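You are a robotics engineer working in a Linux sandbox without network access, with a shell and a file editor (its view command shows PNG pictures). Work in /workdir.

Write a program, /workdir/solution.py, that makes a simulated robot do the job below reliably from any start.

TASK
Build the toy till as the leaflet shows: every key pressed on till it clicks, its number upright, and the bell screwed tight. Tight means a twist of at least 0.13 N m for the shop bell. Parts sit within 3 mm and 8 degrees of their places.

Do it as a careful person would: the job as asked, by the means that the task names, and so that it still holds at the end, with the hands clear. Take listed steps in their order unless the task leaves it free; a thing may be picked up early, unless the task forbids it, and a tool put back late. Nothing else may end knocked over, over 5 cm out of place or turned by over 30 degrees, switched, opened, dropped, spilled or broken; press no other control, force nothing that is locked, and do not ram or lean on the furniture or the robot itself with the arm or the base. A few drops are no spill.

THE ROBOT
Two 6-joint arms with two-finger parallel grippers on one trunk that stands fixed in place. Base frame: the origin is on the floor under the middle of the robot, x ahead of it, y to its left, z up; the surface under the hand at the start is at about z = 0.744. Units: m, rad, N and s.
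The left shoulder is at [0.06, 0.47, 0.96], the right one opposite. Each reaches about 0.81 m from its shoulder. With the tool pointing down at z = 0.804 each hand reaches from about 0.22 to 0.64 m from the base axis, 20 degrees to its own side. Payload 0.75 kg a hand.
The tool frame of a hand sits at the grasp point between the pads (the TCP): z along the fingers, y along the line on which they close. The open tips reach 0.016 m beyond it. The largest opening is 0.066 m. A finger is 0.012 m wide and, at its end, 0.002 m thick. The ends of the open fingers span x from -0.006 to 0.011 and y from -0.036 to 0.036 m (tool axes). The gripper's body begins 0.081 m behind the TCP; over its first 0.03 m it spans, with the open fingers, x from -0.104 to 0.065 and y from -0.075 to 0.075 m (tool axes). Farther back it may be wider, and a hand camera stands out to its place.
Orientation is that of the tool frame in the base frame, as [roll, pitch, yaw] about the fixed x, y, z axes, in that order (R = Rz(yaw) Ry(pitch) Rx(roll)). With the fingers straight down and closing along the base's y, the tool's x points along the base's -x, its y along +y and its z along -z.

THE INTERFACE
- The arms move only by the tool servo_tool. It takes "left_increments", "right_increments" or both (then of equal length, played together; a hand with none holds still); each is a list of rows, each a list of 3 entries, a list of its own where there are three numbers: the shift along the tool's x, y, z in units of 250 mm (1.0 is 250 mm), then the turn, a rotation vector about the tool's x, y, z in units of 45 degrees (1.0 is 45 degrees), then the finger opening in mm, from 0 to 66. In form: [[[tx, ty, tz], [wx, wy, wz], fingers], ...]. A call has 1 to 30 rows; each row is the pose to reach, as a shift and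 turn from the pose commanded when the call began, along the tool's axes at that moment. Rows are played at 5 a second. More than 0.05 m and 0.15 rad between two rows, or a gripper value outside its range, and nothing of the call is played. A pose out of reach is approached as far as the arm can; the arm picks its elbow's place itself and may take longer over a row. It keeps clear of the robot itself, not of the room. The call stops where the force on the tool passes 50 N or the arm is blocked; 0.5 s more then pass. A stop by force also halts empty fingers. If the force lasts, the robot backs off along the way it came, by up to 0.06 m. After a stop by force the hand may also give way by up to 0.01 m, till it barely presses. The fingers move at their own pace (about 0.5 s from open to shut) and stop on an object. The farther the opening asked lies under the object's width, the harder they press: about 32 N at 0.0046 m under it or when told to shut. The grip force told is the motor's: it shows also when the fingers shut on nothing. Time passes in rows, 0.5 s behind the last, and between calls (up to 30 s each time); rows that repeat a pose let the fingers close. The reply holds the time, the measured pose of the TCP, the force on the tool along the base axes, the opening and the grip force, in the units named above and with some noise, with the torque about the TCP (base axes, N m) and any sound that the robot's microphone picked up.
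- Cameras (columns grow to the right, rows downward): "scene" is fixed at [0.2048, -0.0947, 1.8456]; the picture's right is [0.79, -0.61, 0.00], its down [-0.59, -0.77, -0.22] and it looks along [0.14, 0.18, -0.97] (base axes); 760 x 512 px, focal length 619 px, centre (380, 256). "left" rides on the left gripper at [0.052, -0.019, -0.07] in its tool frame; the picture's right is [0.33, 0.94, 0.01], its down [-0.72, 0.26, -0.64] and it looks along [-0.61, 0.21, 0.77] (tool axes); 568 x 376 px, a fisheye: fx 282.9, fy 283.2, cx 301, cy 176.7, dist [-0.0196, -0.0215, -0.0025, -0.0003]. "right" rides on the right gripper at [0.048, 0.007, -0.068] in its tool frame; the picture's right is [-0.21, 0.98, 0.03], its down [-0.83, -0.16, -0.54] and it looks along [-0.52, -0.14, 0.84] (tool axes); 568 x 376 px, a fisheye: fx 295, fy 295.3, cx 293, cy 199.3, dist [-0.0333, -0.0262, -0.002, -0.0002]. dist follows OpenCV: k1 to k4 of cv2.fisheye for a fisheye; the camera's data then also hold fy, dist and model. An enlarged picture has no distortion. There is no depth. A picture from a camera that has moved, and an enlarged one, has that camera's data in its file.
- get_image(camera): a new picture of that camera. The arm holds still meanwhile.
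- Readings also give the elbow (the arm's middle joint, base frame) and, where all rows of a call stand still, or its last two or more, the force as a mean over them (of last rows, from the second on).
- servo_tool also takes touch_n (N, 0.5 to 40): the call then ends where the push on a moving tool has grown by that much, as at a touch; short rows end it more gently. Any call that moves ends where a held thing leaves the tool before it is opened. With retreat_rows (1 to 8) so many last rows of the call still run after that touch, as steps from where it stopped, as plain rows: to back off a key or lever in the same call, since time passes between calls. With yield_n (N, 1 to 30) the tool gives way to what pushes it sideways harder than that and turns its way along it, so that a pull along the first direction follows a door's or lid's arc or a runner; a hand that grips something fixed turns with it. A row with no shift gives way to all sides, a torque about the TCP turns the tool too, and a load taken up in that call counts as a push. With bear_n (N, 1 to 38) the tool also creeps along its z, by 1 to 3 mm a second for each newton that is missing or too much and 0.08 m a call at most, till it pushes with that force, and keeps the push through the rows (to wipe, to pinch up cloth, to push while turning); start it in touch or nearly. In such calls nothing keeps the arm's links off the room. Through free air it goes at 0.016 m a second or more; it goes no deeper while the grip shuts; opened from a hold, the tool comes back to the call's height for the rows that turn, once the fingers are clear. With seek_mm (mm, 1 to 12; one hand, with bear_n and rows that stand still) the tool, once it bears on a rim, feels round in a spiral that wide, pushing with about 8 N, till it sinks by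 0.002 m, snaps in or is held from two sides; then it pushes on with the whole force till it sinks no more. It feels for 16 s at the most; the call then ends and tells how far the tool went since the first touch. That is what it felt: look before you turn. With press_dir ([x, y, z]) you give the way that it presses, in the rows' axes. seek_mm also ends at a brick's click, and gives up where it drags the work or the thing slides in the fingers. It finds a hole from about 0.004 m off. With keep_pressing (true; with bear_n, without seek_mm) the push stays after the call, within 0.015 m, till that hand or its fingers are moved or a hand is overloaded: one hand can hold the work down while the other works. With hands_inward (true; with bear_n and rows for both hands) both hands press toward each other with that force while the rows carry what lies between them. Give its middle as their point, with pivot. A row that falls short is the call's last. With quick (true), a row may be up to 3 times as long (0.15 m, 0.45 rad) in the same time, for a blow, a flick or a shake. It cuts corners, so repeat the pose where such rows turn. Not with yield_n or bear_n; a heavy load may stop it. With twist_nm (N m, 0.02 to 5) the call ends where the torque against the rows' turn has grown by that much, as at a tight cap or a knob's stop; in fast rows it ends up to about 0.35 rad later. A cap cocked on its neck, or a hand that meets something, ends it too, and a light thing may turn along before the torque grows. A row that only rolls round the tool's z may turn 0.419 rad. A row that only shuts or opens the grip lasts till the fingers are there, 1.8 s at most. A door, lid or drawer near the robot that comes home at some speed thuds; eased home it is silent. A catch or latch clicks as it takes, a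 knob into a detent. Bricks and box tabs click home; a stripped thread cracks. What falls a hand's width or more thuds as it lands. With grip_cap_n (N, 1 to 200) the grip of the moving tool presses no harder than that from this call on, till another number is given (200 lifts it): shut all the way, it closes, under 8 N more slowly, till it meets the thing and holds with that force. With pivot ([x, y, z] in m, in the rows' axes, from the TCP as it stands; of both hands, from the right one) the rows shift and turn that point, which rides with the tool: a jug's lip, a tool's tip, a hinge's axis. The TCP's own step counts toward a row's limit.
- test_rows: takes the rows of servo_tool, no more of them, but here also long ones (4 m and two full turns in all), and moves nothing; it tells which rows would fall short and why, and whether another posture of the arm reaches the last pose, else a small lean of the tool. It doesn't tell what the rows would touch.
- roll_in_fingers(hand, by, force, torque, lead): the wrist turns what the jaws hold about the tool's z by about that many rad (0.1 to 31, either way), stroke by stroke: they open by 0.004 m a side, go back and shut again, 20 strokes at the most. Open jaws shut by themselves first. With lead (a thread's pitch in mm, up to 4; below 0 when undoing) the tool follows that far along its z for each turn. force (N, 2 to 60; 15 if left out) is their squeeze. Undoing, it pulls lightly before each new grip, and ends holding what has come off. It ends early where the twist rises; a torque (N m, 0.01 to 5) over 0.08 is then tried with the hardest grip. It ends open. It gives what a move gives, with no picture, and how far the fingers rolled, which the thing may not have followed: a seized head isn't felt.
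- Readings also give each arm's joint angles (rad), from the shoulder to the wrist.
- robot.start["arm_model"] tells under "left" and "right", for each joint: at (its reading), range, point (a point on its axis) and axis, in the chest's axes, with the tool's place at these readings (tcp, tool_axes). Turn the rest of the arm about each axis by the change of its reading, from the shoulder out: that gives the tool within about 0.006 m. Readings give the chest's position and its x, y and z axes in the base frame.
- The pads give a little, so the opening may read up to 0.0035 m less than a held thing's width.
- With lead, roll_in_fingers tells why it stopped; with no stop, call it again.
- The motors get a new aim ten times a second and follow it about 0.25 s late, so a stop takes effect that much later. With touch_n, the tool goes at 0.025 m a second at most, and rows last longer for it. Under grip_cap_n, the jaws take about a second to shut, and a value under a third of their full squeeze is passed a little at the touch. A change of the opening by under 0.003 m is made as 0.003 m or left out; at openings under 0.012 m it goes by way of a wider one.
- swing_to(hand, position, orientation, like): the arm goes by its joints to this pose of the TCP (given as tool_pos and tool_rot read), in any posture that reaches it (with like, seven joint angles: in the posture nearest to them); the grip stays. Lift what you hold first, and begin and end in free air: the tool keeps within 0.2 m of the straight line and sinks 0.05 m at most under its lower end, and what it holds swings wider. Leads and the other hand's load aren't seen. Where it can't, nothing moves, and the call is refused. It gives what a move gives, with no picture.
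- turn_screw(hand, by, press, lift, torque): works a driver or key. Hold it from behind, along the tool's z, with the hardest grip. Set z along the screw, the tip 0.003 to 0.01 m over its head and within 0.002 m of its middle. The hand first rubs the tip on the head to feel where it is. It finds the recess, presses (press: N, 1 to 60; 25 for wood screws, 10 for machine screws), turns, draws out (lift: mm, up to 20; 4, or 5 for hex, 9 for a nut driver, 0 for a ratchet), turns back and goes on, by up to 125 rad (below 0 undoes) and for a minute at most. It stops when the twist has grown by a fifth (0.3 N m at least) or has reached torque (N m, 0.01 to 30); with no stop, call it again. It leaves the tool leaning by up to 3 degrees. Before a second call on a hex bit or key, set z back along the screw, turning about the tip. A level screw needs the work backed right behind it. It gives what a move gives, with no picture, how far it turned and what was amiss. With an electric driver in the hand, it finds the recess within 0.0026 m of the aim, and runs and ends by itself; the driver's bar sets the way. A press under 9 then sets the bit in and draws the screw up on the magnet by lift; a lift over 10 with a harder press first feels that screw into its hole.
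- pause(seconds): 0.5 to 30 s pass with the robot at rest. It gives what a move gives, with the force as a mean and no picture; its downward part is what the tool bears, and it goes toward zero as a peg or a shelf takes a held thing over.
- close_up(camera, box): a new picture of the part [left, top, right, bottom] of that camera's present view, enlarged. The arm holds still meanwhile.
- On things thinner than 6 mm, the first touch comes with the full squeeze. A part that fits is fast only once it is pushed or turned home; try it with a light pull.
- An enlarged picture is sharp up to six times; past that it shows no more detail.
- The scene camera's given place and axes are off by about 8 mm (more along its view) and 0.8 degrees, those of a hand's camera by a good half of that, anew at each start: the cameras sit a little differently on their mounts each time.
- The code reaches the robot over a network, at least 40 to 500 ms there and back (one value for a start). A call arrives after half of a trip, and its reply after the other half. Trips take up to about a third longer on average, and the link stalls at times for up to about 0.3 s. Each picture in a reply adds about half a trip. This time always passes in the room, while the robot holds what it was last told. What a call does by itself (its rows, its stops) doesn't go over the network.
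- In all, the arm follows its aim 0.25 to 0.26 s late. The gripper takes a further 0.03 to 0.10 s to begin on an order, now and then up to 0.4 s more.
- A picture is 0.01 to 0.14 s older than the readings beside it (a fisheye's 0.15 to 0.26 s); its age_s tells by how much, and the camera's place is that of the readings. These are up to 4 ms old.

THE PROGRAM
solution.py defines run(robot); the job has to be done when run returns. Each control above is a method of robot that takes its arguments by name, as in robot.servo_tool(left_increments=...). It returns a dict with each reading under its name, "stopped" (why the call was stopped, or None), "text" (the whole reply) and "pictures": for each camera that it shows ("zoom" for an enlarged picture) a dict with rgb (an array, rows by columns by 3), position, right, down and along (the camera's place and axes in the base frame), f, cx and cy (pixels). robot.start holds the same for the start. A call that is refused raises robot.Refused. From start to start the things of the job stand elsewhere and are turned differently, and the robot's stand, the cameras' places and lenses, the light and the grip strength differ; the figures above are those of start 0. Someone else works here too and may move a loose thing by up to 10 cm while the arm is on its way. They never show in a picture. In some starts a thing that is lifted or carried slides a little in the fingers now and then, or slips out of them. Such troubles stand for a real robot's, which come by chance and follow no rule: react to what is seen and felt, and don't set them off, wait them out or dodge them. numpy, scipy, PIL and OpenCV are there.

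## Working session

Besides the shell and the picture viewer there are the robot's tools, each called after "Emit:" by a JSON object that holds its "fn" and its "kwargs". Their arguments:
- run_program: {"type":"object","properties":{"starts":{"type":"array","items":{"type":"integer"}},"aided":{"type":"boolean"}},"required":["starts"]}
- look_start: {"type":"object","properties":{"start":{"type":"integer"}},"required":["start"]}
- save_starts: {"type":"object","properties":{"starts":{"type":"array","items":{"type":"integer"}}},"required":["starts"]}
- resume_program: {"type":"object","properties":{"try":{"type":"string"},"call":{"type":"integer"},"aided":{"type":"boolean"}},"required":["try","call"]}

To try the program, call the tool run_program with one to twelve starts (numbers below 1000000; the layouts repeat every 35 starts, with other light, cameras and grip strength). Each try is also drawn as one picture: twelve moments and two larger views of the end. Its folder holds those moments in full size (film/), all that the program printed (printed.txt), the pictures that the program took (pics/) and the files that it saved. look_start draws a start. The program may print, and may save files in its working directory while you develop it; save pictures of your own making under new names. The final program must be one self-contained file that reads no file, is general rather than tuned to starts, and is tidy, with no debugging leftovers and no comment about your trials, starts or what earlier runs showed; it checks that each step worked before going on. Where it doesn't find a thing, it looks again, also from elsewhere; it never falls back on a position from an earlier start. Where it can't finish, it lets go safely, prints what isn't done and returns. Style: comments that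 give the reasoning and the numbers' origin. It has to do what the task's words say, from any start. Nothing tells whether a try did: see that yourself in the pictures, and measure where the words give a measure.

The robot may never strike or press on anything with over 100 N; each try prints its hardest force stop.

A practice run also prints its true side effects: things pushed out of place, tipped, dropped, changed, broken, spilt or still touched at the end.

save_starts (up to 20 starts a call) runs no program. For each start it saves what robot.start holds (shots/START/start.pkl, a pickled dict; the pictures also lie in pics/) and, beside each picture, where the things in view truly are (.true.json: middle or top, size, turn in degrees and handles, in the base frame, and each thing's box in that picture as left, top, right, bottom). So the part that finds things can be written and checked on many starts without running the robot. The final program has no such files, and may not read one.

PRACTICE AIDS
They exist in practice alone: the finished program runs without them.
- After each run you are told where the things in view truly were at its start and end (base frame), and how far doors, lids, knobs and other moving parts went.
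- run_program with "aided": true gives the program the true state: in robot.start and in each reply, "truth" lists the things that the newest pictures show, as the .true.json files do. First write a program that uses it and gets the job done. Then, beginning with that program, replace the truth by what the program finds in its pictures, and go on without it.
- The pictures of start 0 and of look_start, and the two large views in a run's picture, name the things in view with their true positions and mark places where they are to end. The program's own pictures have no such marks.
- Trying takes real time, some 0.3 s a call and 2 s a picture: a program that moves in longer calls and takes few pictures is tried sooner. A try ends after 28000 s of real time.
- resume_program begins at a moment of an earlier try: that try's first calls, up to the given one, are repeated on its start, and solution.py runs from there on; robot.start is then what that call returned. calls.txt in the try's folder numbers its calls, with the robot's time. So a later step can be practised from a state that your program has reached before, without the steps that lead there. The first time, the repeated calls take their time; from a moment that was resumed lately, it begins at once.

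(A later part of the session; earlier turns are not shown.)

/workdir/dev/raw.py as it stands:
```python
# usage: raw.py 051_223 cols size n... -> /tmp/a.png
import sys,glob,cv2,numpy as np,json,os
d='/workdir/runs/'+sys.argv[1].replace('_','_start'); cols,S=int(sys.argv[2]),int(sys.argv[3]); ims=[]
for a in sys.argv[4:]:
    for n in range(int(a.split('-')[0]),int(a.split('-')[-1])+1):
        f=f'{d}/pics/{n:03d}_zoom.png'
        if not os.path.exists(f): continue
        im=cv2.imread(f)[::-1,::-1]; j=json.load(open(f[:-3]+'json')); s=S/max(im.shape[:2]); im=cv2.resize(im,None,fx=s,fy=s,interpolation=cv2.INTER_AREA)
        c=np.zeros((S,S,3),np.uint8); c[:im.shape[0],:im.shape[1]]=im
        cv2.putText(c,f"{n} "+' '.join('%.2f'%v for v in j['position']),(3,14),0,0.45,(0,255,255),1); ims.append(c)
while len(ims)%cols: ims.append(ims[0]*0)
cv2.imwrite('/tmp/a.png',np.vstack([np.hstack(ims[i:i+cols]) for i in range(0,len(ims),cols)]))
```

View /workdir/runs/065_start547/film.png

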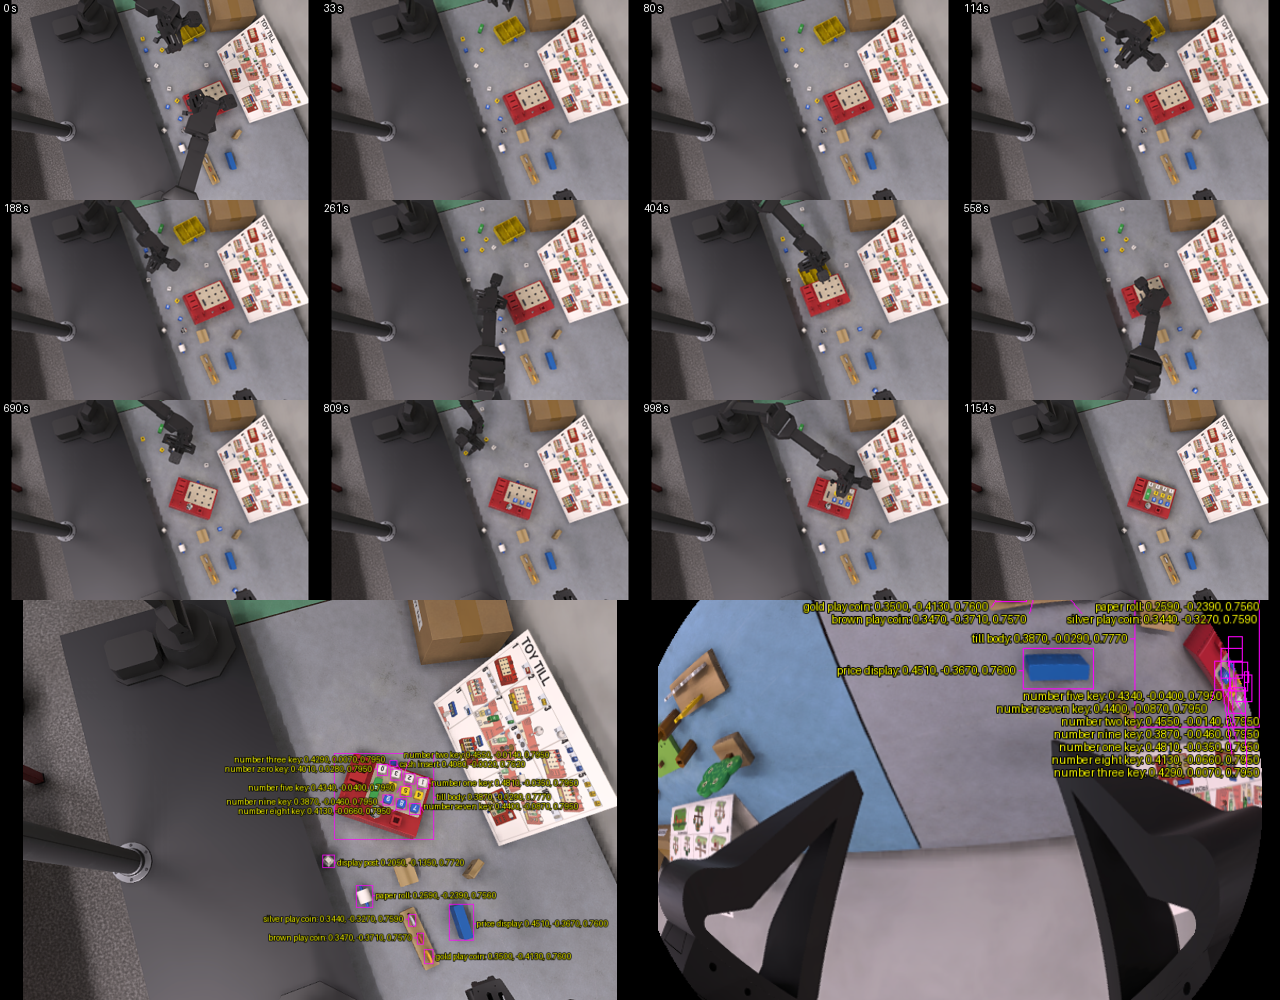

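```bash
cd /workdir && awk '$2>555 && $2<690' runs/065_start547/calls.txt | awk '{printf "%s %s %s(%.1f); ", $1,$2,substr($4,1,1),$2-p; p=$2}'; ls runs/065_start547; python3 dev/raw.py 065_547 5 300 463-540; sed -n 1,197p src/e_arm.py
```

```text
405 555.7 s(555.7); 406 558.4 s(2.7); 407 561.1 s(2.7); 408 563.7 s(2.6); 409 566.4 s(2.7); 410 569.1 s(2.7); 411 570.2 s(1.1); 412 571.5 s(1.3); 413 574.0 s(2.5); 414 576.9 s(2.9); 415 577.0 c(0.1); 416 577.5 c(0.5); 417 579.1 s(1.6); 418 580.4 s(1.3); 419 581.7 s(1.3); 420 582.7 s(1.0); 421 586.2 s(3.5); 422 588.9 s(2.7); 423 591.6 s(2.7); 424 594.3 s(2.7); 425 597.0 s(2.7); 426 601.4 s(4.4); 427 602.5 s(1.1); 428 603.6 s(1.1); 429 604.7 s(1.1); 430 605.8 s(1.1); 431 606.8 s(1.0); 432 607.9 s(1.1); 433 609.0 s(1.1); 434 610.1 s(1.1); 435 611.2 s(1.1); 436 612.9 s(1.7); 437 615.0 s(2.1); 438 615.1 c(0.1); 439 616.4 s(1.3); 440 618.5 s(2.1); 441 619.4 s(0.9); 442 621.8 s(2.4); 443 624.1 s(2.3); 444 624.3 c(0.2); 445 627.7 s(3.4); 446 627.9 c(0.2); 447 628.2 c(0.3); 448 628.6 c(0.4); 449 630.9 s(2.3); 450 633.4 s(2.5); 451 633.6 c(0.2); 452 634.0 c(0.4); 453 636.3 s(2.3); 454 637.5 s(1.2); 455 638.8 s(1.3); 456 640.6 s(1.8); 457 641.7 s(1.1); 458 642.8 s(1.1); 459 643.9 s(1.1); 460 644.9 s(1.0); 461 646.0 s(1.1); 462 647.1 s(1.1); 463 648.2 s(1.1); 464 649.3 s(1.1); 465 650.3 s(1.0); 466 651.4 s(1.1); 467 652.5 s(1.1); 468 653.6 s(1.1); 469 654.7 s(1.1); 470 655.7 s(1.0); 471 656.8 s(1.1); 472 657.9 s(1.1); 473 659.0 s(1.1); 474 660.1 s(1.1); 475 661.1 s(1.0); 476 662.2 s(1.1); 477 663.3 s(1.1); 478 664.4 s(1.1); 479 665.7 s(1.3); 480 667.8 s(2.1); 481 667.9 c(0.1); 482 668.3 c(0.4); 483 668.7 c(0.4); 484 669.1 c(0.4); 485 670.3 s(1.2); 486 672.1 s(1.8); 487 674.9 s(2.8); 488 675.9 s(1.0); 489 677.8 s(1.9); 490 680.7 s(2.9); 491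 680.9 c(0.2); 492 682.1 s(1.2); 493 684.2 s(2.1); 494 685.5 s(1.3); 495 687.4 s(1.9); 496 687.6 c(0.2); calls.txt
film
film.png
pics
printed.txt
solution.py


# ---------------------------------------------------------------- moving an arm

OPEN = 66 * MM
REST = np.array([0, -0.35, 1.95, 0, 1.35, 0])        # folded up over its own side, clear of the other arm
STIFFNESS = np.array([43, 265, 227, 78, 37, 20])     # of the joints, in N m per rad
DOWN = np.diag([-1.0, 1, -1])        # fingers down, camera on the robot's side


class Arm:
    """Drives one arm in joint space. q is where the motors are; adding the offsets gives the true angles."""

    def __init__(self, robot, hand):
        self.robot, self.hand, self.chain = robot, hand, Chain(robot.start, hand)
        self.heard, self.other = "", None            # the sounds of its calls; the other arm
        self.read(robot.start)
        self.aim, self.aim_known, self.opening = self.q.copy(), False, OPEN
        self.part = self.held = None                 # what it holds, and that part's pose in the tool's frame
        self.span, self.origin = 0.0, None           # the fingers' gap when they took it, and where it lay
        self.load = 0.0                              # the weight borne, in N
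        # A joint rests short of its aim by sag * lever + friction * direction + drift (rad); all are learnt on the way.
        self.habit = np.array([[0, 5, 0], [42, 12, 0], [38, 6.5, 0], [0, 2.7, 0], [0, 2.2, 0], [0, 3.5, 0]]) * 1e-3
        self.doubt = np.array([np.diag([s, f, 0]) for s, f in zip([0, 12, 12, 10, 10, 0], [2, 4, 3, 1.5, 1.5, 2])]) ** 2 * 1e-6

    def read(self, reply):
        self.reply = reply
        self.q = self.chain.ik_many(told_pose(reply, self.hand)[None])[0][0]
        self.gap = reply[self.hand + "_finger_gap"]
        self.heard += "".join(line for line in reply["text"].splitlines() if line.startswith("heard"))
        return reply

    @property
    def angles(self):
        return self.q + self.chain.offsets

    @property
    def tool(self):
        return self.chain.fk(self.angles)

    @property
    def holding(self):
        return self.part is not None and self.gap > self.span / 2

    def hull(self, opening):
        """Points on the fingers, the gripper and its camera, in the tool's frame."""
        finger = FINGER_POINTS + [0, opening / 2, 0]
        return np.vstack([finger, finger * [1, -1, 1], GRIPPER_POINTS, CAMERA_POINTS + self.chain.mount[:3, 3]])

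    def near(self, T):
        """Joint angles for the pose; where it is out of reach, for one drawn back toward the rest pose."""
        step = step_to(T, self.chain.fk(np.r_[self.chain.ik_many(T[None])[0][0, 0], REST[1:]])) * [1, 1, 1, 0, 0, 0]
        angles, ok = self.chain.ik_many(np.array([nudge(T, step * s) for s in np.linspace(0, 0.5, 26)]), -4 * MM)
        return angles[ok.argmax()].clip(LOW - 0.02, HIGH + 0.02)

    def strain(self, poses, spare):
        """How ill each tool pose suits the arm: 0 is easy; infinite where it, or 4 cm over it, is out of reach."""
        q, ok = self.chain.ik_many(poses, spare)
        above = poses.copy()
        above[:, 2, 3] += 0.04
        ok &= self.chain.ik_many(above, spare - 2 * MM)[1]
        straightness = (0.48 / np.maximum(q[:, 2] - self.chain.crank, 0.1)) ** 4          # a stretched arm aims badly
        return np.where(ok, np.sum(((2 * q - LOW - HIGH) / (HIGH - LOW)) ** 6, 1) * 0.5 + 0.02 * q[:, 5] ** 2 + straightness, np.inf)

    def levers(self, q):
        """How fast the arm's weight, taken to sit in the wrist, rises with each joint (m per rad)."""
        return self.chain.jacobian(q, apply(self.chain.fk(q), [0, 0, -0.13]))[2]

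    def lead(self, q, direction):
        lead = self.habit[:, 0] * self.levers(q) + self.habit[:, 1] * direction + self.habit[:, 2]
        return lead + self.load * self.chain.jacobian(q)[2] / STIFFNESS if self.load else lead

    def beyond(self, force):
        """How far past their angles the soft joints must be aimed for the fingertips to press with this force."""
        return self.chain.jacobian(self.angles, apply(self.tool, FINGERTIP))[:3].T @ force / STIFFNESS

    def learn(self, direction):
        """One step of a Kalman filter for each joint that has moved freely in a known direction."""
        features = np.c_[self.levers(self.q), direction, np.ones(6)]
        fading = np.array([1, 1, 0.85])
        for j in np.flatnonzero(np.abs(direction) > 0.99):
            self.habit[j] *= fading
            self.doubt[j] = self.doubt[j] * np.outer(fading, fading) + np.diag([0.0003, 0.0002, 0.0016]) ** 2
            gain = self.doubt[j] @ features[j]
            gain /= features[j] @ gain + 0.003 ** 2
            self.habit[j] += gain * np.clip(self.aim[j] - self.q[j] - self.habit[j] @ features[j], -0.012, 0.012)
            self.doubt[j] -= np.outer(gain, features[j] @ self.doubt[j])

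    def rows(self, aims):
        back = inv(self.chain.fk(self.aim))
        steps = [back @ self.chain.fk(aim) for aim in aims]
        return [[list(D[:3, 3] / 0.25), list(turn_of(D) / (45 * DEG)), float(self.opening / MM)] for D in steps]

    def play(self, aims, **options):
        """Sends joint aims as rows, in calls that turn less than half a turn. Tells why it stopped, if it did."""
        pairs, aims = zip([self.aim, *aims], aims), []
        for a, b in pairs:                           # a row may go 0.05 m and 0.15 rad, a quick one three times as far
            step = step_to(self.chain.fk(a), self.chain.fk(b)) / (3 if options.get("quick") else 1)
            aims += list(np.linspace(a, b, 2 + int(max(norm(step[:3]) / 0.045, norm(step[3:]) / 0.14)))[1:])
        while aims:
            turned = np.cumsum(np.abs(np.diff([self.aim] + aims[:30], axis=0)).sum(1))
            count = max(1, np.searchsorted(turned, 3.0))
            part, aims = aims[:count], aims[count:]
            reply = self.read(self.robot.servo_tool(**{self.hand + "_increments": self.rows(part)}, **options))
            self.aim = np.array(part[-1])
            self.aim_known &= "out of reach" not in reply["text"]
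            if reply["stopped"]:
                self.lose_aim()
                return reply["stopped"]
        return None

    def lose_aim(self):
        """After a stop the robot has changed both arms' aims by itself; the next swing sets one anew."""
        for arm in (self, self.other):
            arm.aim, arm.aim_known = arm.q + arm.lead(arm.q, 0), False

    def check(self, stopped):
        if stopped:
            raise Trouble(f"the {self.hand} arm was stopped: {stopped}")

    def swing(self, angles):
        q = angles - self.chain.offsets
        aim = q + self.lead(q, np.clip((q - self.q) / 0.005, -1, 1))
        T = self.chain.fk(aim)
        try:
            reply = self.read(self.robot.swing_to(
                hand=self.hand, position=list(T[:3, 3]), like=list(np.insert(aim * self.chain.sign, 2, 0)),
                orientation=list(Rotation.from_matrix(T[:3, :3]).as_euler("xyz"))))
        except self.robot.Refused:
            self.check(self.follow([[angles]], 0.1))
            return
        self.aim, self.aim_known = aim, True
        if reply["stopped"]:
            self.lose_aim()

    def paced(self, qs, speed):
        """Motor angles, row by row, along a path: at up to speed m/s, easing in and out, and resting at its end."""
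        tools = [self.chain.fk(q) for q in qs]
        steps = np.array([step_to(A, B) for A, B in zip(tools, tools[1:])])
        turned = np.maximum(norm(steps[:, 3:]), np.abs(np.diff(qs, axis=0)).max(1))
        way = np.r_[0, np.cumsum(np.maximum(norm(steps[:, :3]), 0.18 * turned) + 1e-9)]
        count = int(np.ceil(way[-1] / (0.2 * speed))) + 2
        pace = np.minimum(1, np.minimum(np.arange(1, count + 1) / 2, (np.arange(count, 0, -1) - 0.5) / 3))
        marks = way[-1] * np.r_[np.cumsum(pace) / pace.sum(), 1]
        return np.array([np.interp(marks, way, column) for column in qs.T]).T

    def follow(self, legs, speed=0.3, learn=True, push=None, **options):
        """Goes along legs, each a list of true joint angles, leading sag and friction.

        With push, a force in N, the fingertips then press with that force for a moment and ease off again.
        """
        aims, first, last, direction = [], self.q, self.q, np.zeros(6)
        for leg in legs:
            first, qs = last, np.vstack([last, leg - self.chain.offsets])
            if leg is legs[-1] or np.ptp(qs, axis=0).max() > 0.005:
                for q in self.paced(qs, speed):
                    direction, last = np.clip(direction + (q - last) / 0.002, -1, 1), q
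                    aims.append(q + self.lead(q, direction))
        if push is not None:
            aims += [aims[-1] + self.beyond(push) * share for share in (0.35, 0.7, 1, 1, 0.4, 0, 0)]
        stopped = self.play(aims, quick=speed > 0.1, **options)
        if learn and push is None and not stopped and self.aim_known and not self.load:
            self.learn(direction * (np.abs(last - first) > 0.015))
        return stopped

    def line(self, T, speed=0.1, **options):
        """Takes the tool straight to the true pose T."""
        step = step_to(self.tool, T)
        shares = np.linspace(0, 1, 2 + int(norm(step[:3]) / 0.01))[1:]
        angles, ok = self.chain.ik_many(np.array([nudge(self.tool, step * s) for s in shares]), -4 * MM)
        if not ok.all():
            raise Trouble(f"the {self.hand} hand can't reach that far")
        return self.follow([angles], speed, **options)

    def rise(self, by, speed=0.08):
        """Draws the tool straight up, as far as the arm's reach allows."""
        self.check(self.follow([[self.near(raised(self.tool, dz)) for dz in np.linspace(0, by, 6)[1:]]], speed))

    def trim(self, T):
        """One small move of those joints that are off the true pose T; the others rest in the middle of their friction."""
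        miss = self.chain.ik_many(T[None])[0][0] - self.angles
        if np.abs(miss).max() > 0.5:
            raise Trouble(f"the {self.hand} hand is far from where it should be")
        effect = np.abs(miss) * np.maximum(norm(self.chain.jacobian(self.q)[:3].T), 0.05)
        direction = np.sign(miss) * (effect > 0.4 * MM)
        aim = self.q + miss * np.abs(direction) + self.lead(self.q, direction)
        self.check(self.play([self.aim + (aim - self.aim) * s for s in (0.65, 1, 1)]))
        self.learn(direction)

    def grip(self, opening, rows=1, **options):
        self.opening = float(np.clip(opening, 0, OPEN))
        return self.play([self.aim] * rows, **options)

    def fingers(self):
        """The fingers as bodies in the camera's frame."""
        return [(FINGERS[side], inv(self.chain.mount) @ pose([0, side * self.gap / 2, 0])) for side in (1, -1)]
```

View /tmp/a.png

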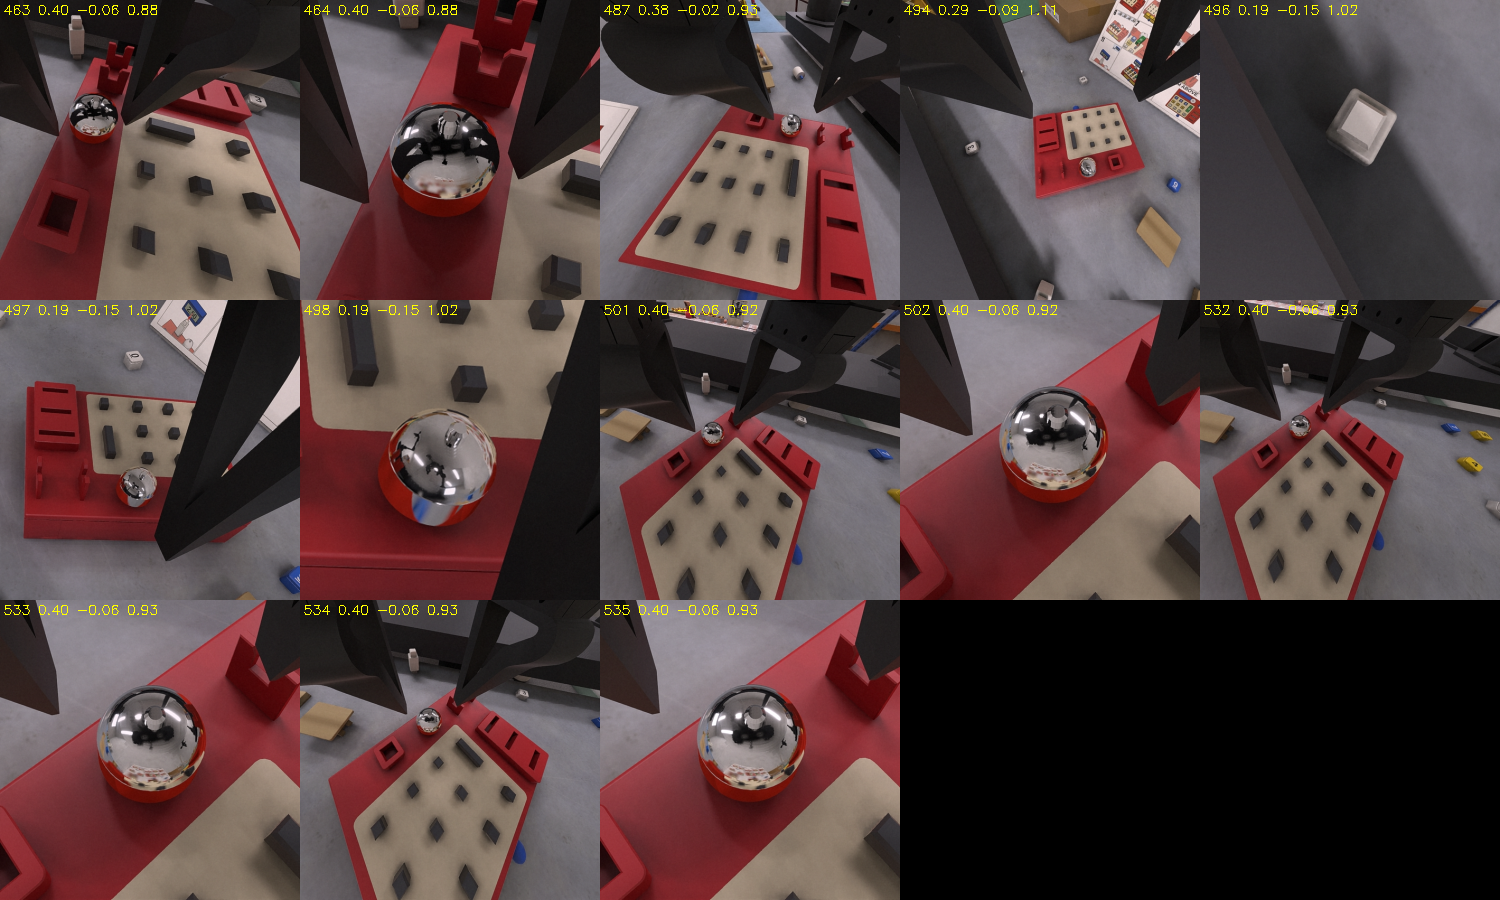

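```bash
cd /workdir && cat src/j_build.py
```

```text
# ---------------------------------------------------------------- building

# How far (mm) each part goes from its first touch to where the hand leaves it.
DEPTHS = {**dict.fromkeys(STEMS, 10.2), **dict.fromkeys(SLOTS, 11.5), "drawer": 49.3, "bell": 7.6, "roll": 25, "post": 13, "display": 15.5}
# Aims (mm along and across the pads) for one attempt after another. Most seats guide a part in from 1.7 mm off, and
# how it sits is least sure along the pads. A round coin finds its own way along its slot, but has only 1 mm across it.
AIMS = [(0, 0), (0, 0), (2, 0), (-2, 0), (0, 1.5), (0, -1.5), (4, 0), (-4, 0)]
COIN_AIMS = [(0, across) for across in (0, 1, -1, 2, -2, 0.5, -0.5, 1.5, -1.5, 3, -3)]
PUSH_FITS = (*STEMS, "post", "display")
PRESSES = (10, 18, 27, 36)                           # N; push fits need up to 32
HOME = 1.6 * MM                                      # a part that stands out less is in place: about half of the 3 mm allowed
WOUND = -2.7                                         # a stroke on the bell turns the wrist from here to the opposite angle
TIGHT = 0.13                                         # N m, the twist asked for
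DOME = lathed("brown", [(17.3 * np.cos(a), 5.5 + 9.3 * np.sin(a)) for a in np.linspace(0, 1.4, 6)])


class Builder(Handler):
    """The leaflet's steps."""

    @property
    def mishaps(self):
        """What can end a step: a failed check, a refused move, or a picture that leaves a fit nothing to work on."""
        return Trouble, self.robot.Refused, ValueError, cv2.error

    def way_out(self, part):
        return self.till.pose[:3, :3] @ (-Y if part.name == "drawer" else Z)

    def standing_out(self, arm):
        """How far the held part is out of its seat."""
        return (arm.tool @ arm.held - self.seat_of(arm.part))[:3, 3] @ self.way_out(arm.part)

    def entered(self, arm):
        """Whether the held part is far enough in to stay: half way; or, as the roll's forks are open, all but 5 mm."""
        return self.standing_out(arm) < (5 if arm.part.name == "roll" else DEPTHS[arm.part.name] / 2) * MM * self.scale

    def seat_tool(self, arm, out=0.0):
        """The tool's pose with the held part so far out of its seat."""
        return shifted(self.tool_for(arm, self.seat_of(arm.part), True), out * self.way_out(arm.part))

    def line_up(self, arm, depth, offset):
        """Brings the held part to 3 mm over its seat, measuring both with the one camera."""
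        self.see_till(arm)
        self.see_held(arm)
        arm.check(arm.line(shifted(self.seat_tool(arm, depth + 3.5 * MM), offset), 0.05))
        self.see_till(arm, 2 * MM)
        self.steer(arm, shifted(self.seat_tool(arm, depth + 3 * MM), offset), 0.9 * MM, Z, 4)

    def slide_in(self, arm, force):
        """Moves the held part into its seat and presses with this force. Tells how far it still stands out."""
        arm.check(arm.line(self.seat_tool(arm), 0.02, push=-force * Z))
        note("slide_in", arm.part.name, force, inv(self.seat_of(arm.part)) @ arm.tool @ arm.held)
        return self.standing_out(arm)

    def feed_drawer(self, arm):
        """Feeds the held drawer in as one does by hand, since its play (1 mm to each side, 2.5 mm overhead) is finer than the arm's aim.

        One corner goes in first, well inside the opening and sinking till it is on the sill. That corner is laid
        against its wall, and the drawer swings straight about it. Where it catches, the camera sees the light till go along.
        """
        drawer, depth = arm.part, DEPTHS["drawer"] * self.scale
        side = 1 if arm.near(self.seat_tool(arm))[5] > 0 else -1          # the way in which the wrist has room
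        corner = np.array([75 * side, 56, 0]) * MM * self.scale

        def tool(aside, inward, up, yaw):
            R = Rz(side * yaw * DEG)
            return self.seat_of(drawer) @ pose(corner - R @ corner + np.array([side * aside, inward - depth, up]) * MM, R) @ inv(arm.held)

        def goes(speed, *stops):
            """Moves by these stops (mm and degrees), and tells how far in the first and the other corner then are."""
            for stop in stops:
                arm.check(arm.line(tool(*stop), speed, learn=False))
            self.see_till(arm, 0.012)
            self.see_held(arm)
            note("feed", inv(self.seat_of(drawer)) @ arm.tool @ arm.held)
            corners = corner * [[1, 1, 1], [-1, 1, 1]]
            return (apply(inv(self.seat_of(drawer)) @ arm.tool @ arm.held, corners) - corners)[:, 1] / MM + depth

        def shoved():
            return norm((self.till.pose - self.route[-1])[:2, 3]) > 0.04          # pushed any farther, the till may shove other things

        def slides(inward=10, up=0):
            """Pushes on by stages. A drawer that sticks turns the till and wedges itself; so it is eased back and straightened."""
            for _ in range(5):
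                aim = min(inward + 22, depth)
                inward = goes(0.025, (0, aim, up, 0)).mean()
                if inward > depth - 6:
                    return True
                if inward < aim - 6:
                    up = 1.2 - up
                    goes(0.02, (0, inward - 4, up, 0))
                if inward < 14 or shoved():
                    break
            return False

        if not drawer.tried and not self.see_held(arm):
            raise Trouble("the drawer sits askew in the fingers")
        self.travel(arm, tool(-4, -20, 3, 5))
        goes(0.03)
        for up in (2.5, 4, 0.5, 2.5):
            goes(0.03, (-4, -4, up, 5))
            self.steer(arm, tool(-4, -3, up, 5), 1.5 * MM, self.way_out(drawer))
            if goes(0.005, (-4, 3, up, 5), (-4, 8, -3, 5))[0] > 3 and goes(0.012, (4, 7, 0, 5), (4, 10, 0, 0))[1] > 3 and slides():
                return
            goes(0.04, (0, -6, 1, 2))
            if shoved():
                break
        raise Trouble("the drawer doesn't go into the till")

    def enter(self, arm):
        """Lowers the held part into its seat. Where it meets the rim, aims again, at last a little to each side."""
        part = arm.part
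        depth = DEPTHS[part.name] * MM * self.scale
        self.travel(arm, self.seat_tool(arm, depth + 0.022))
        for along, across in COIN_AIMS if part.name in SLOTS else AIMS:
            self.line_up(arm, depth, (along * np.cross(Z, arm.tool[:3, 1]) + across * arm.tool[:3, 1]) * MM)
            if depth / 2 < self.slide_in(arm, 2) < depth - 2 * MM:
                self.slide_in(arm, 8)
            if self.entered(arm):
                return
            arm.check(arm.line(raised(arm.tool, depth + 0.015 - self.standing_out(arm)), 0.05))
        raise Trouble(f"the {part} doesn't go into its seat")

    def place(self, part):
        """Takes a part to its seat, presses it in if it is a push fit, and lets go."""
        if part.name == "drawer" and self.stranded(part):                # then the till must face the other hand
            self.site = None
        if self.site is None or part.name in ("drawer", "bell") and self.strayed > 1:       # later, no stem is free to carry it by
            self.bring_till()
        if self.astray(part) and part.name not in SLOTS:           # how it leans isn't sure; on the table it rights itself
            self.fetch(part, park=True)
        arm = self.fetch(part)
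        checkpoint(self, "held " + part.name)
        arm.heard = ""
        (self.feed_drawer if part.name == "drawer" else self.enter)(arm)
        for force in PRESSES if part.name in PUSH_FITS else ():
            if "snap" in arm.heard or (self.slide_in(arm, force) < MM and part.name not in STEMS):
                break
        # A key that hasn't clicked may have slid up in the fingers instead of down its stem.
        if part.name in STEMS and "snap" not in arm.heard and not (self.see_held(arm) and abs(self.standing_out(arm)) < 4 * MM):
            raise Trouble(f"the {part} is not on its stem")
        part.on = self.till
        self.let_go(arm, self.seat_of(part), 3 * MM)
        part.clicked = "snap" in arm.heard           # a key that the fingers held askew clicks only as they open

    def proud(self, arm, part):
        """How far a part on the till stands out of its place, the one way in which its seat leaves it free; infinite if it isn't seen."""
        self.see_till(arm)
        place, way = self.till.pose @ part.place, self.way_out(part)
        pic = arm.look_at(apply(part.pose, part.middle), part.radius + 0.02)
        others, guesses = self.hiding(pic, [part]), [(part.solids, out) for out in (0, 3, 6, 10)]
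        if part.name == "bell":                      # its skirt mirrors the deck, so only the dome shows
            guesses = [([DOME.resized(self.scale)], out) for out in (0, 2, 4, 6, 8)]
        if part.name == "drawer":                    # and of a drawer that is nearly shut, only the knob
            knob = [solid.moved(np.eye(4), solid.look == "blue") for solid in part.solids]
            guesses = [(knob, out) for out in range(0, 80, 4)] + [(part.solids, out) for out in range(40, 104, 4)]
        tilt = 0.003 if part.name in STEMS else 0.02
        spread = 4 * MM * np.abs(way @ place[:3, :3]) + 0.3 * MM + X * 1.5 * MM * (part.name in ("roll", "drawer"))
        fit = max((fit_shape(pic, solids, inv(pic.pose) @ shifted(place, out * MM * way), belief([*spread, tilt, tilt, 0.03]),
                             0.7 * MM, others, 0.3 * MM) for solids, out in guesses), key=lambda f: f.share)
        note("proud", part.name, fit.share, inv(place) @ pic.pose @ fit.T)
        if fit.share < 0.7 or part.name in STEMS and norm((pic.pose @ fit.T - place)[:2, 3]) > 2 * MM:
            return np.inf
        part.pose = pic.pose @ fit.T
        return (part.pose - place)[:3, 3] @ way

    def measure(self, part):
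        """proud, from where the hand is or else from other sides; a doubtful case gets a second view."""
        outs = [self.proud(self.arms[self.busy], part)]
        for spin, side in ((0, 0), (70, 20), (-70, -20), (150, 0)):
            point = apply(part.pose, part.middle - Y * 0.06 * (part.name == "drawer"))
            arm = self.nearest_arm(point)
            if np.isfinite(outs).sum() < 1 + (HOME < min(outs) < 5 * HOME) and self.view_from(arm, point, 0.22, spin * DEG, side * DEG, 20 * DEG):
                outs.append(self.proud(arm, part))
        if np.isfinite(min(outs)) or part.clicked:   # where the camera fails, the click has to do
            return np.nan_to_num(min(outs), posinf=0)
        part.lose()
        raise Trouble(f"the {part} is not seen in its seat")

    def poke(self, part, point, poses):
        """The arm, and its tool's pose in the part's frame, that best has shut fingertips at a point of the part."""
        turned = [Rx(a * DEG) @ Ry(b * DEG) @ Rz(c * 90 * DEG) @ DOWN for a in range(-24, 33, 8) for b in range(-24, 25, 8) for c in range(4)]
        tools = np.array([pose(np.array(point) * MM * self.scale - R @ FINGERTIP, R) for R in turned])
        costs = np.array([self.holds(arm, part, np.array(poses), self.obstacles(part), True, (tools, np.full(len(tools), -LEEWAY)))[0].sum(0)
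                          for arm in self.arms.values()])
        k, best = np.unravel_index(costs.argmin(), costs.shape)
        note("poke", HANDS[k], costs.min(), tools[best])
        if np.isinf(costs.min()):
            raise Trouble(f"no hand reaches the {part}")
        arm = self.arms[HANDS[k]]
        return arm, inv(poses[0]) @ self.holds(arm, part, poses[0][None], [], True, (tools[best][None], np.zeros(1)))[1][0, 0]

    def push_home(self, part, force):
        """Pushes with shut fingertips: on the drawer's knob till the till itself gives way by some mm; else on the part's top."""
        drawer = part.name == "drawer"
        point = (0, -82, 12) if drawer else (0, 0, part.points[:, 2].max() / MM / self.scale)
        arm, tool = self.poke(part, point, [part.pose, self.till.pose @ part.place])
        before = 0.012 * self.way_out(part)
        arm.opening, arm.heard = OPEN, ""
        self.travel(arm, shifted(part.pose @ tool, before + 0.04 * Z))
        self.see_till(arm)
        arm.grip(0)
        arm.check(arm.line(shifted(part.pose @ tool, before), 0.06))
        home = self.till.pose @ part.place @ tool
        if drawer:
            arm.check(arm.line(shifted(home, -0.4 * before), 0.03, learn=False))
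        else:
            arm.check(arm.line(home, 0.02, push=-force * Z))
        arm.check(arm.line(shifted(arm.tool, before), 0.05))
        part.clicked |= "snap" in arm.heard
        arm.rise(HOVER)
        arm.grip(OPEN)

    @staticmethod
    def bear(arm, force):
        """Presses down with about this force from where the tool is; with 0, rests there. The wrist keeps its twist."""
        beyond = arm.beyond(-force * Z)
        aim = arm.q + arm.lead(arm.q, np.clip(beyond / 0.002, -1, 1)) + beyond
        arm.check(arm.play([np.r_[aim[:5], arm.aim[5]]] * 2))

    @staticmethod
    def twist(arm, by, step, **options):
        """Rolls the wrist clockwise, so much a row. Tells why it was stopped, if it was, and the twist then read."""
        stopped = arm.play([arm.aim + np.eye(6)[5] * angle for angle in np.r_[np.arange(step, by, step), by, by]], **options)
        return stopped, arm.reply[arm.hand + "_wrist_torque"][2]

    def stroke(self, arm, idle):
        """Turns the gripped bell through the wrist's range, noting the idle twists. Tells whether it met its seat."""
        self.bear(arm, 4)
        for _ in range(6):
            stopped, twist = self.twist(arm, -WOUND / 3, 0.1, twist_nm=0.12)
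            if stopped or twist > np.median(idle) + 0.12 or arm.gap < arm.span - 2.5 * MM:
                return True
            idle.append(twist)
        return False

    def tighten(self, arm, idle):
        """Twists the seated bell on by small steps, bearing down so that the till's feet hold. Tells the twist reached.

        At 20 N m a rad, a step adds 0.1 N m at the most. A reading is good to 0.04 N m, so the twist is taken
        well past the one asked for; where the pads slip before that, many readings are averaged.
        """
        self.bear(arm, 6)
        twists = [0.0] * 3
        while np.mean(twists[-4:]) < TIGHT + 0.07:
            if len(twists) > 100 or arm.gap < arm.span - 2.5 * MM:
                return np.mean(twists[-20:])
            twists.append(self.twist(arm, 0.005, 0.005)[1] - idle)
            note("tighten", [twists[-1] + idle], idle)
        return np.mean(twists[-4:])

    def screw_bell(self, bell):
        """Screws the bell down, stroke by stroke. The twist read while it runs freely is the wrist's own friction."""
        self.measure(bell)
        costs, tools = zip(*[self.holds(arm, bell, self.seat_of(bell)[None], [], True) for arm in self.arms.values()])
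        k, _, best = np.unravel_index(np.argmin(costs), np.shape(costs))
        if np.isinf(np.min(costs)):
            raise Trouble("no hand reaches the bell")
        arm, grasp, idle = self.arms[HANDS[k]], inv(self.seat_of(bell)) @ tools[k][0, best], [0.1]

        def wound_back(height):
            upright = levelled(self.till.pose @ bell.place, (self.till.pose @ bell.place)[2, 3] + height)
            return arm.chain.fk(np.r_[arm.near(upright @ grasp)[:5], WOUND])

        arm.opening = bell.widths[0] + 0.014
        self.travel(arm, wound_back(0.03))
        for _ in range(12):                          # the thread has four turns, which take five strokes
            height = self.proud(arm, bell)
            if np.isinf(height):
                raise Trouble("the bell is not seen on its stud")
            arm.check(arm.line(wound_back(height), 0.05))
            self.steer(arm, wound_back(height), 0.8 * MM)
            arm.check(arm.grip(0, 2))
            arm.span = bell.widths[0] - 2 * MM       # the pads give that much; a smaller gap means that they are slipping off
            twist = self.stroke(arm, idle) and self.tighten(arm, np.median(idle))
            self.bear(arm, 0)
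            arm.grip(bell.widths[0] + 0.014, 2)
            if twist > TIGHT + 0.015:
                arm.rise(HOVER)
                if self.measure(bell) > HOME:
                    raise Trouble("the bell binds before it is down")
                bell.clicked = True
                return print(f"bell: tightened with {twist:.2f} N m")
            if not arm.aim_known:
                arm.rise(0.03)
                self.travel(arm, wound_back(0.03))
            arm.check(arm.follow([[np.r_[arm.angles[:5], WOUND]]]))
        raise Trouble("the bell doesn't get tight")

    def fit(self, part):
        """One step of the leaflet, from whatever state an earlier attempt has left."""
        if part.on is not self.till:
            self.place(part)
        if part.name == "bell" and not part.clicked:
            self.screw_bell(part)
        home = HOME * (2 if part.name in (*SLOTS, "roll") else 1)         # these have play, which makes them seem higher
        for force in (*PRESSES[1:], None):
            out = self.measure(part)
            # A key's click tells more than the camera. Once a part has been pushed as hard as any needs,
            # a click that wasn't heard or 1 mm of error in the measure doesn't count.
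            if (part.clicked if part.name in STEMS else out < home) or not force and out < home + MM * (part.name not in STEMS):
                part.pose = self.till.pose @ part.place if part.name in PUSH_FITS else part.pose
                return
            if force:
                self.push_home(part, force if part.name in PUSH_FITS else 3)
        raise Trouble(f"the {part} stands out of its place")

    def inspect(self, part):
        point = apply(part.pose, part.middle - Y * 0.06 * (part.name == "drawer"))
        self.view_from(self.nearest_arm(point), point, 0.22, 0, 0, 20 * DEG)
        self.fit(part)

    def persist(self, step, *arguments):
        """Does a step; after a trouble, sorts things out and tries again, unless the troubles keep coming."""
        troubles = []
        while True:
            try:
                if troubles:
                    self.recover()
                return step(*arguments)
            except self.mishaps as trouble:
                note("TROUBLE", trouble, "" if isinstance(trouble, Trouble) else _tb.format_exc())
                troubles.append(str(trouble))
                if troubles.count(troubles[-1]) == 6 or len(troubles) == 14:
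                    raise
                print(trouble)

    def build(self):
        self.measure_up()
        self.persist(self.survey)
        self.persist(self.bring_till)
        for part in self.pieces:
            checkpoint(self, "before " + part.name)
            self.persist(self.fit, part)
            part.done = True
        checkpoint(self, "built")
        for part in self.pieces:                     # what has no catch may have been knocked since it went in
            if not part.clicked:
                part.done = False
                self.persist(self.inspect, part)
                part.done = True

    def retire(self):
        """Lays down what is still held, and folds both arms away."""
        for arm in sorted(self.arms.values(), key=lambda a: a.hand != self.busy):
            try:
                if arm.part:
                    self.recover()
                if arm.hand == self.busy:
                    arm.grip(max(arm.opening, arm.gap + LEEWAY))
                    self.travel(arm, arm.chain.fk(REST))
            except self.mishaps as trouble:
                print(trouble)


def run(robot):
    builder = Builder(robot)
    try:
        builder.build()
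        print("The till is built.")
    except builder.mishaps as trouble:
        print(f"Stopped: {trouble}. Not done:", ", ".join(str(part) for part in builder.pieces if not part.done) or "all of it")
    finally:
        builder.retire()
```

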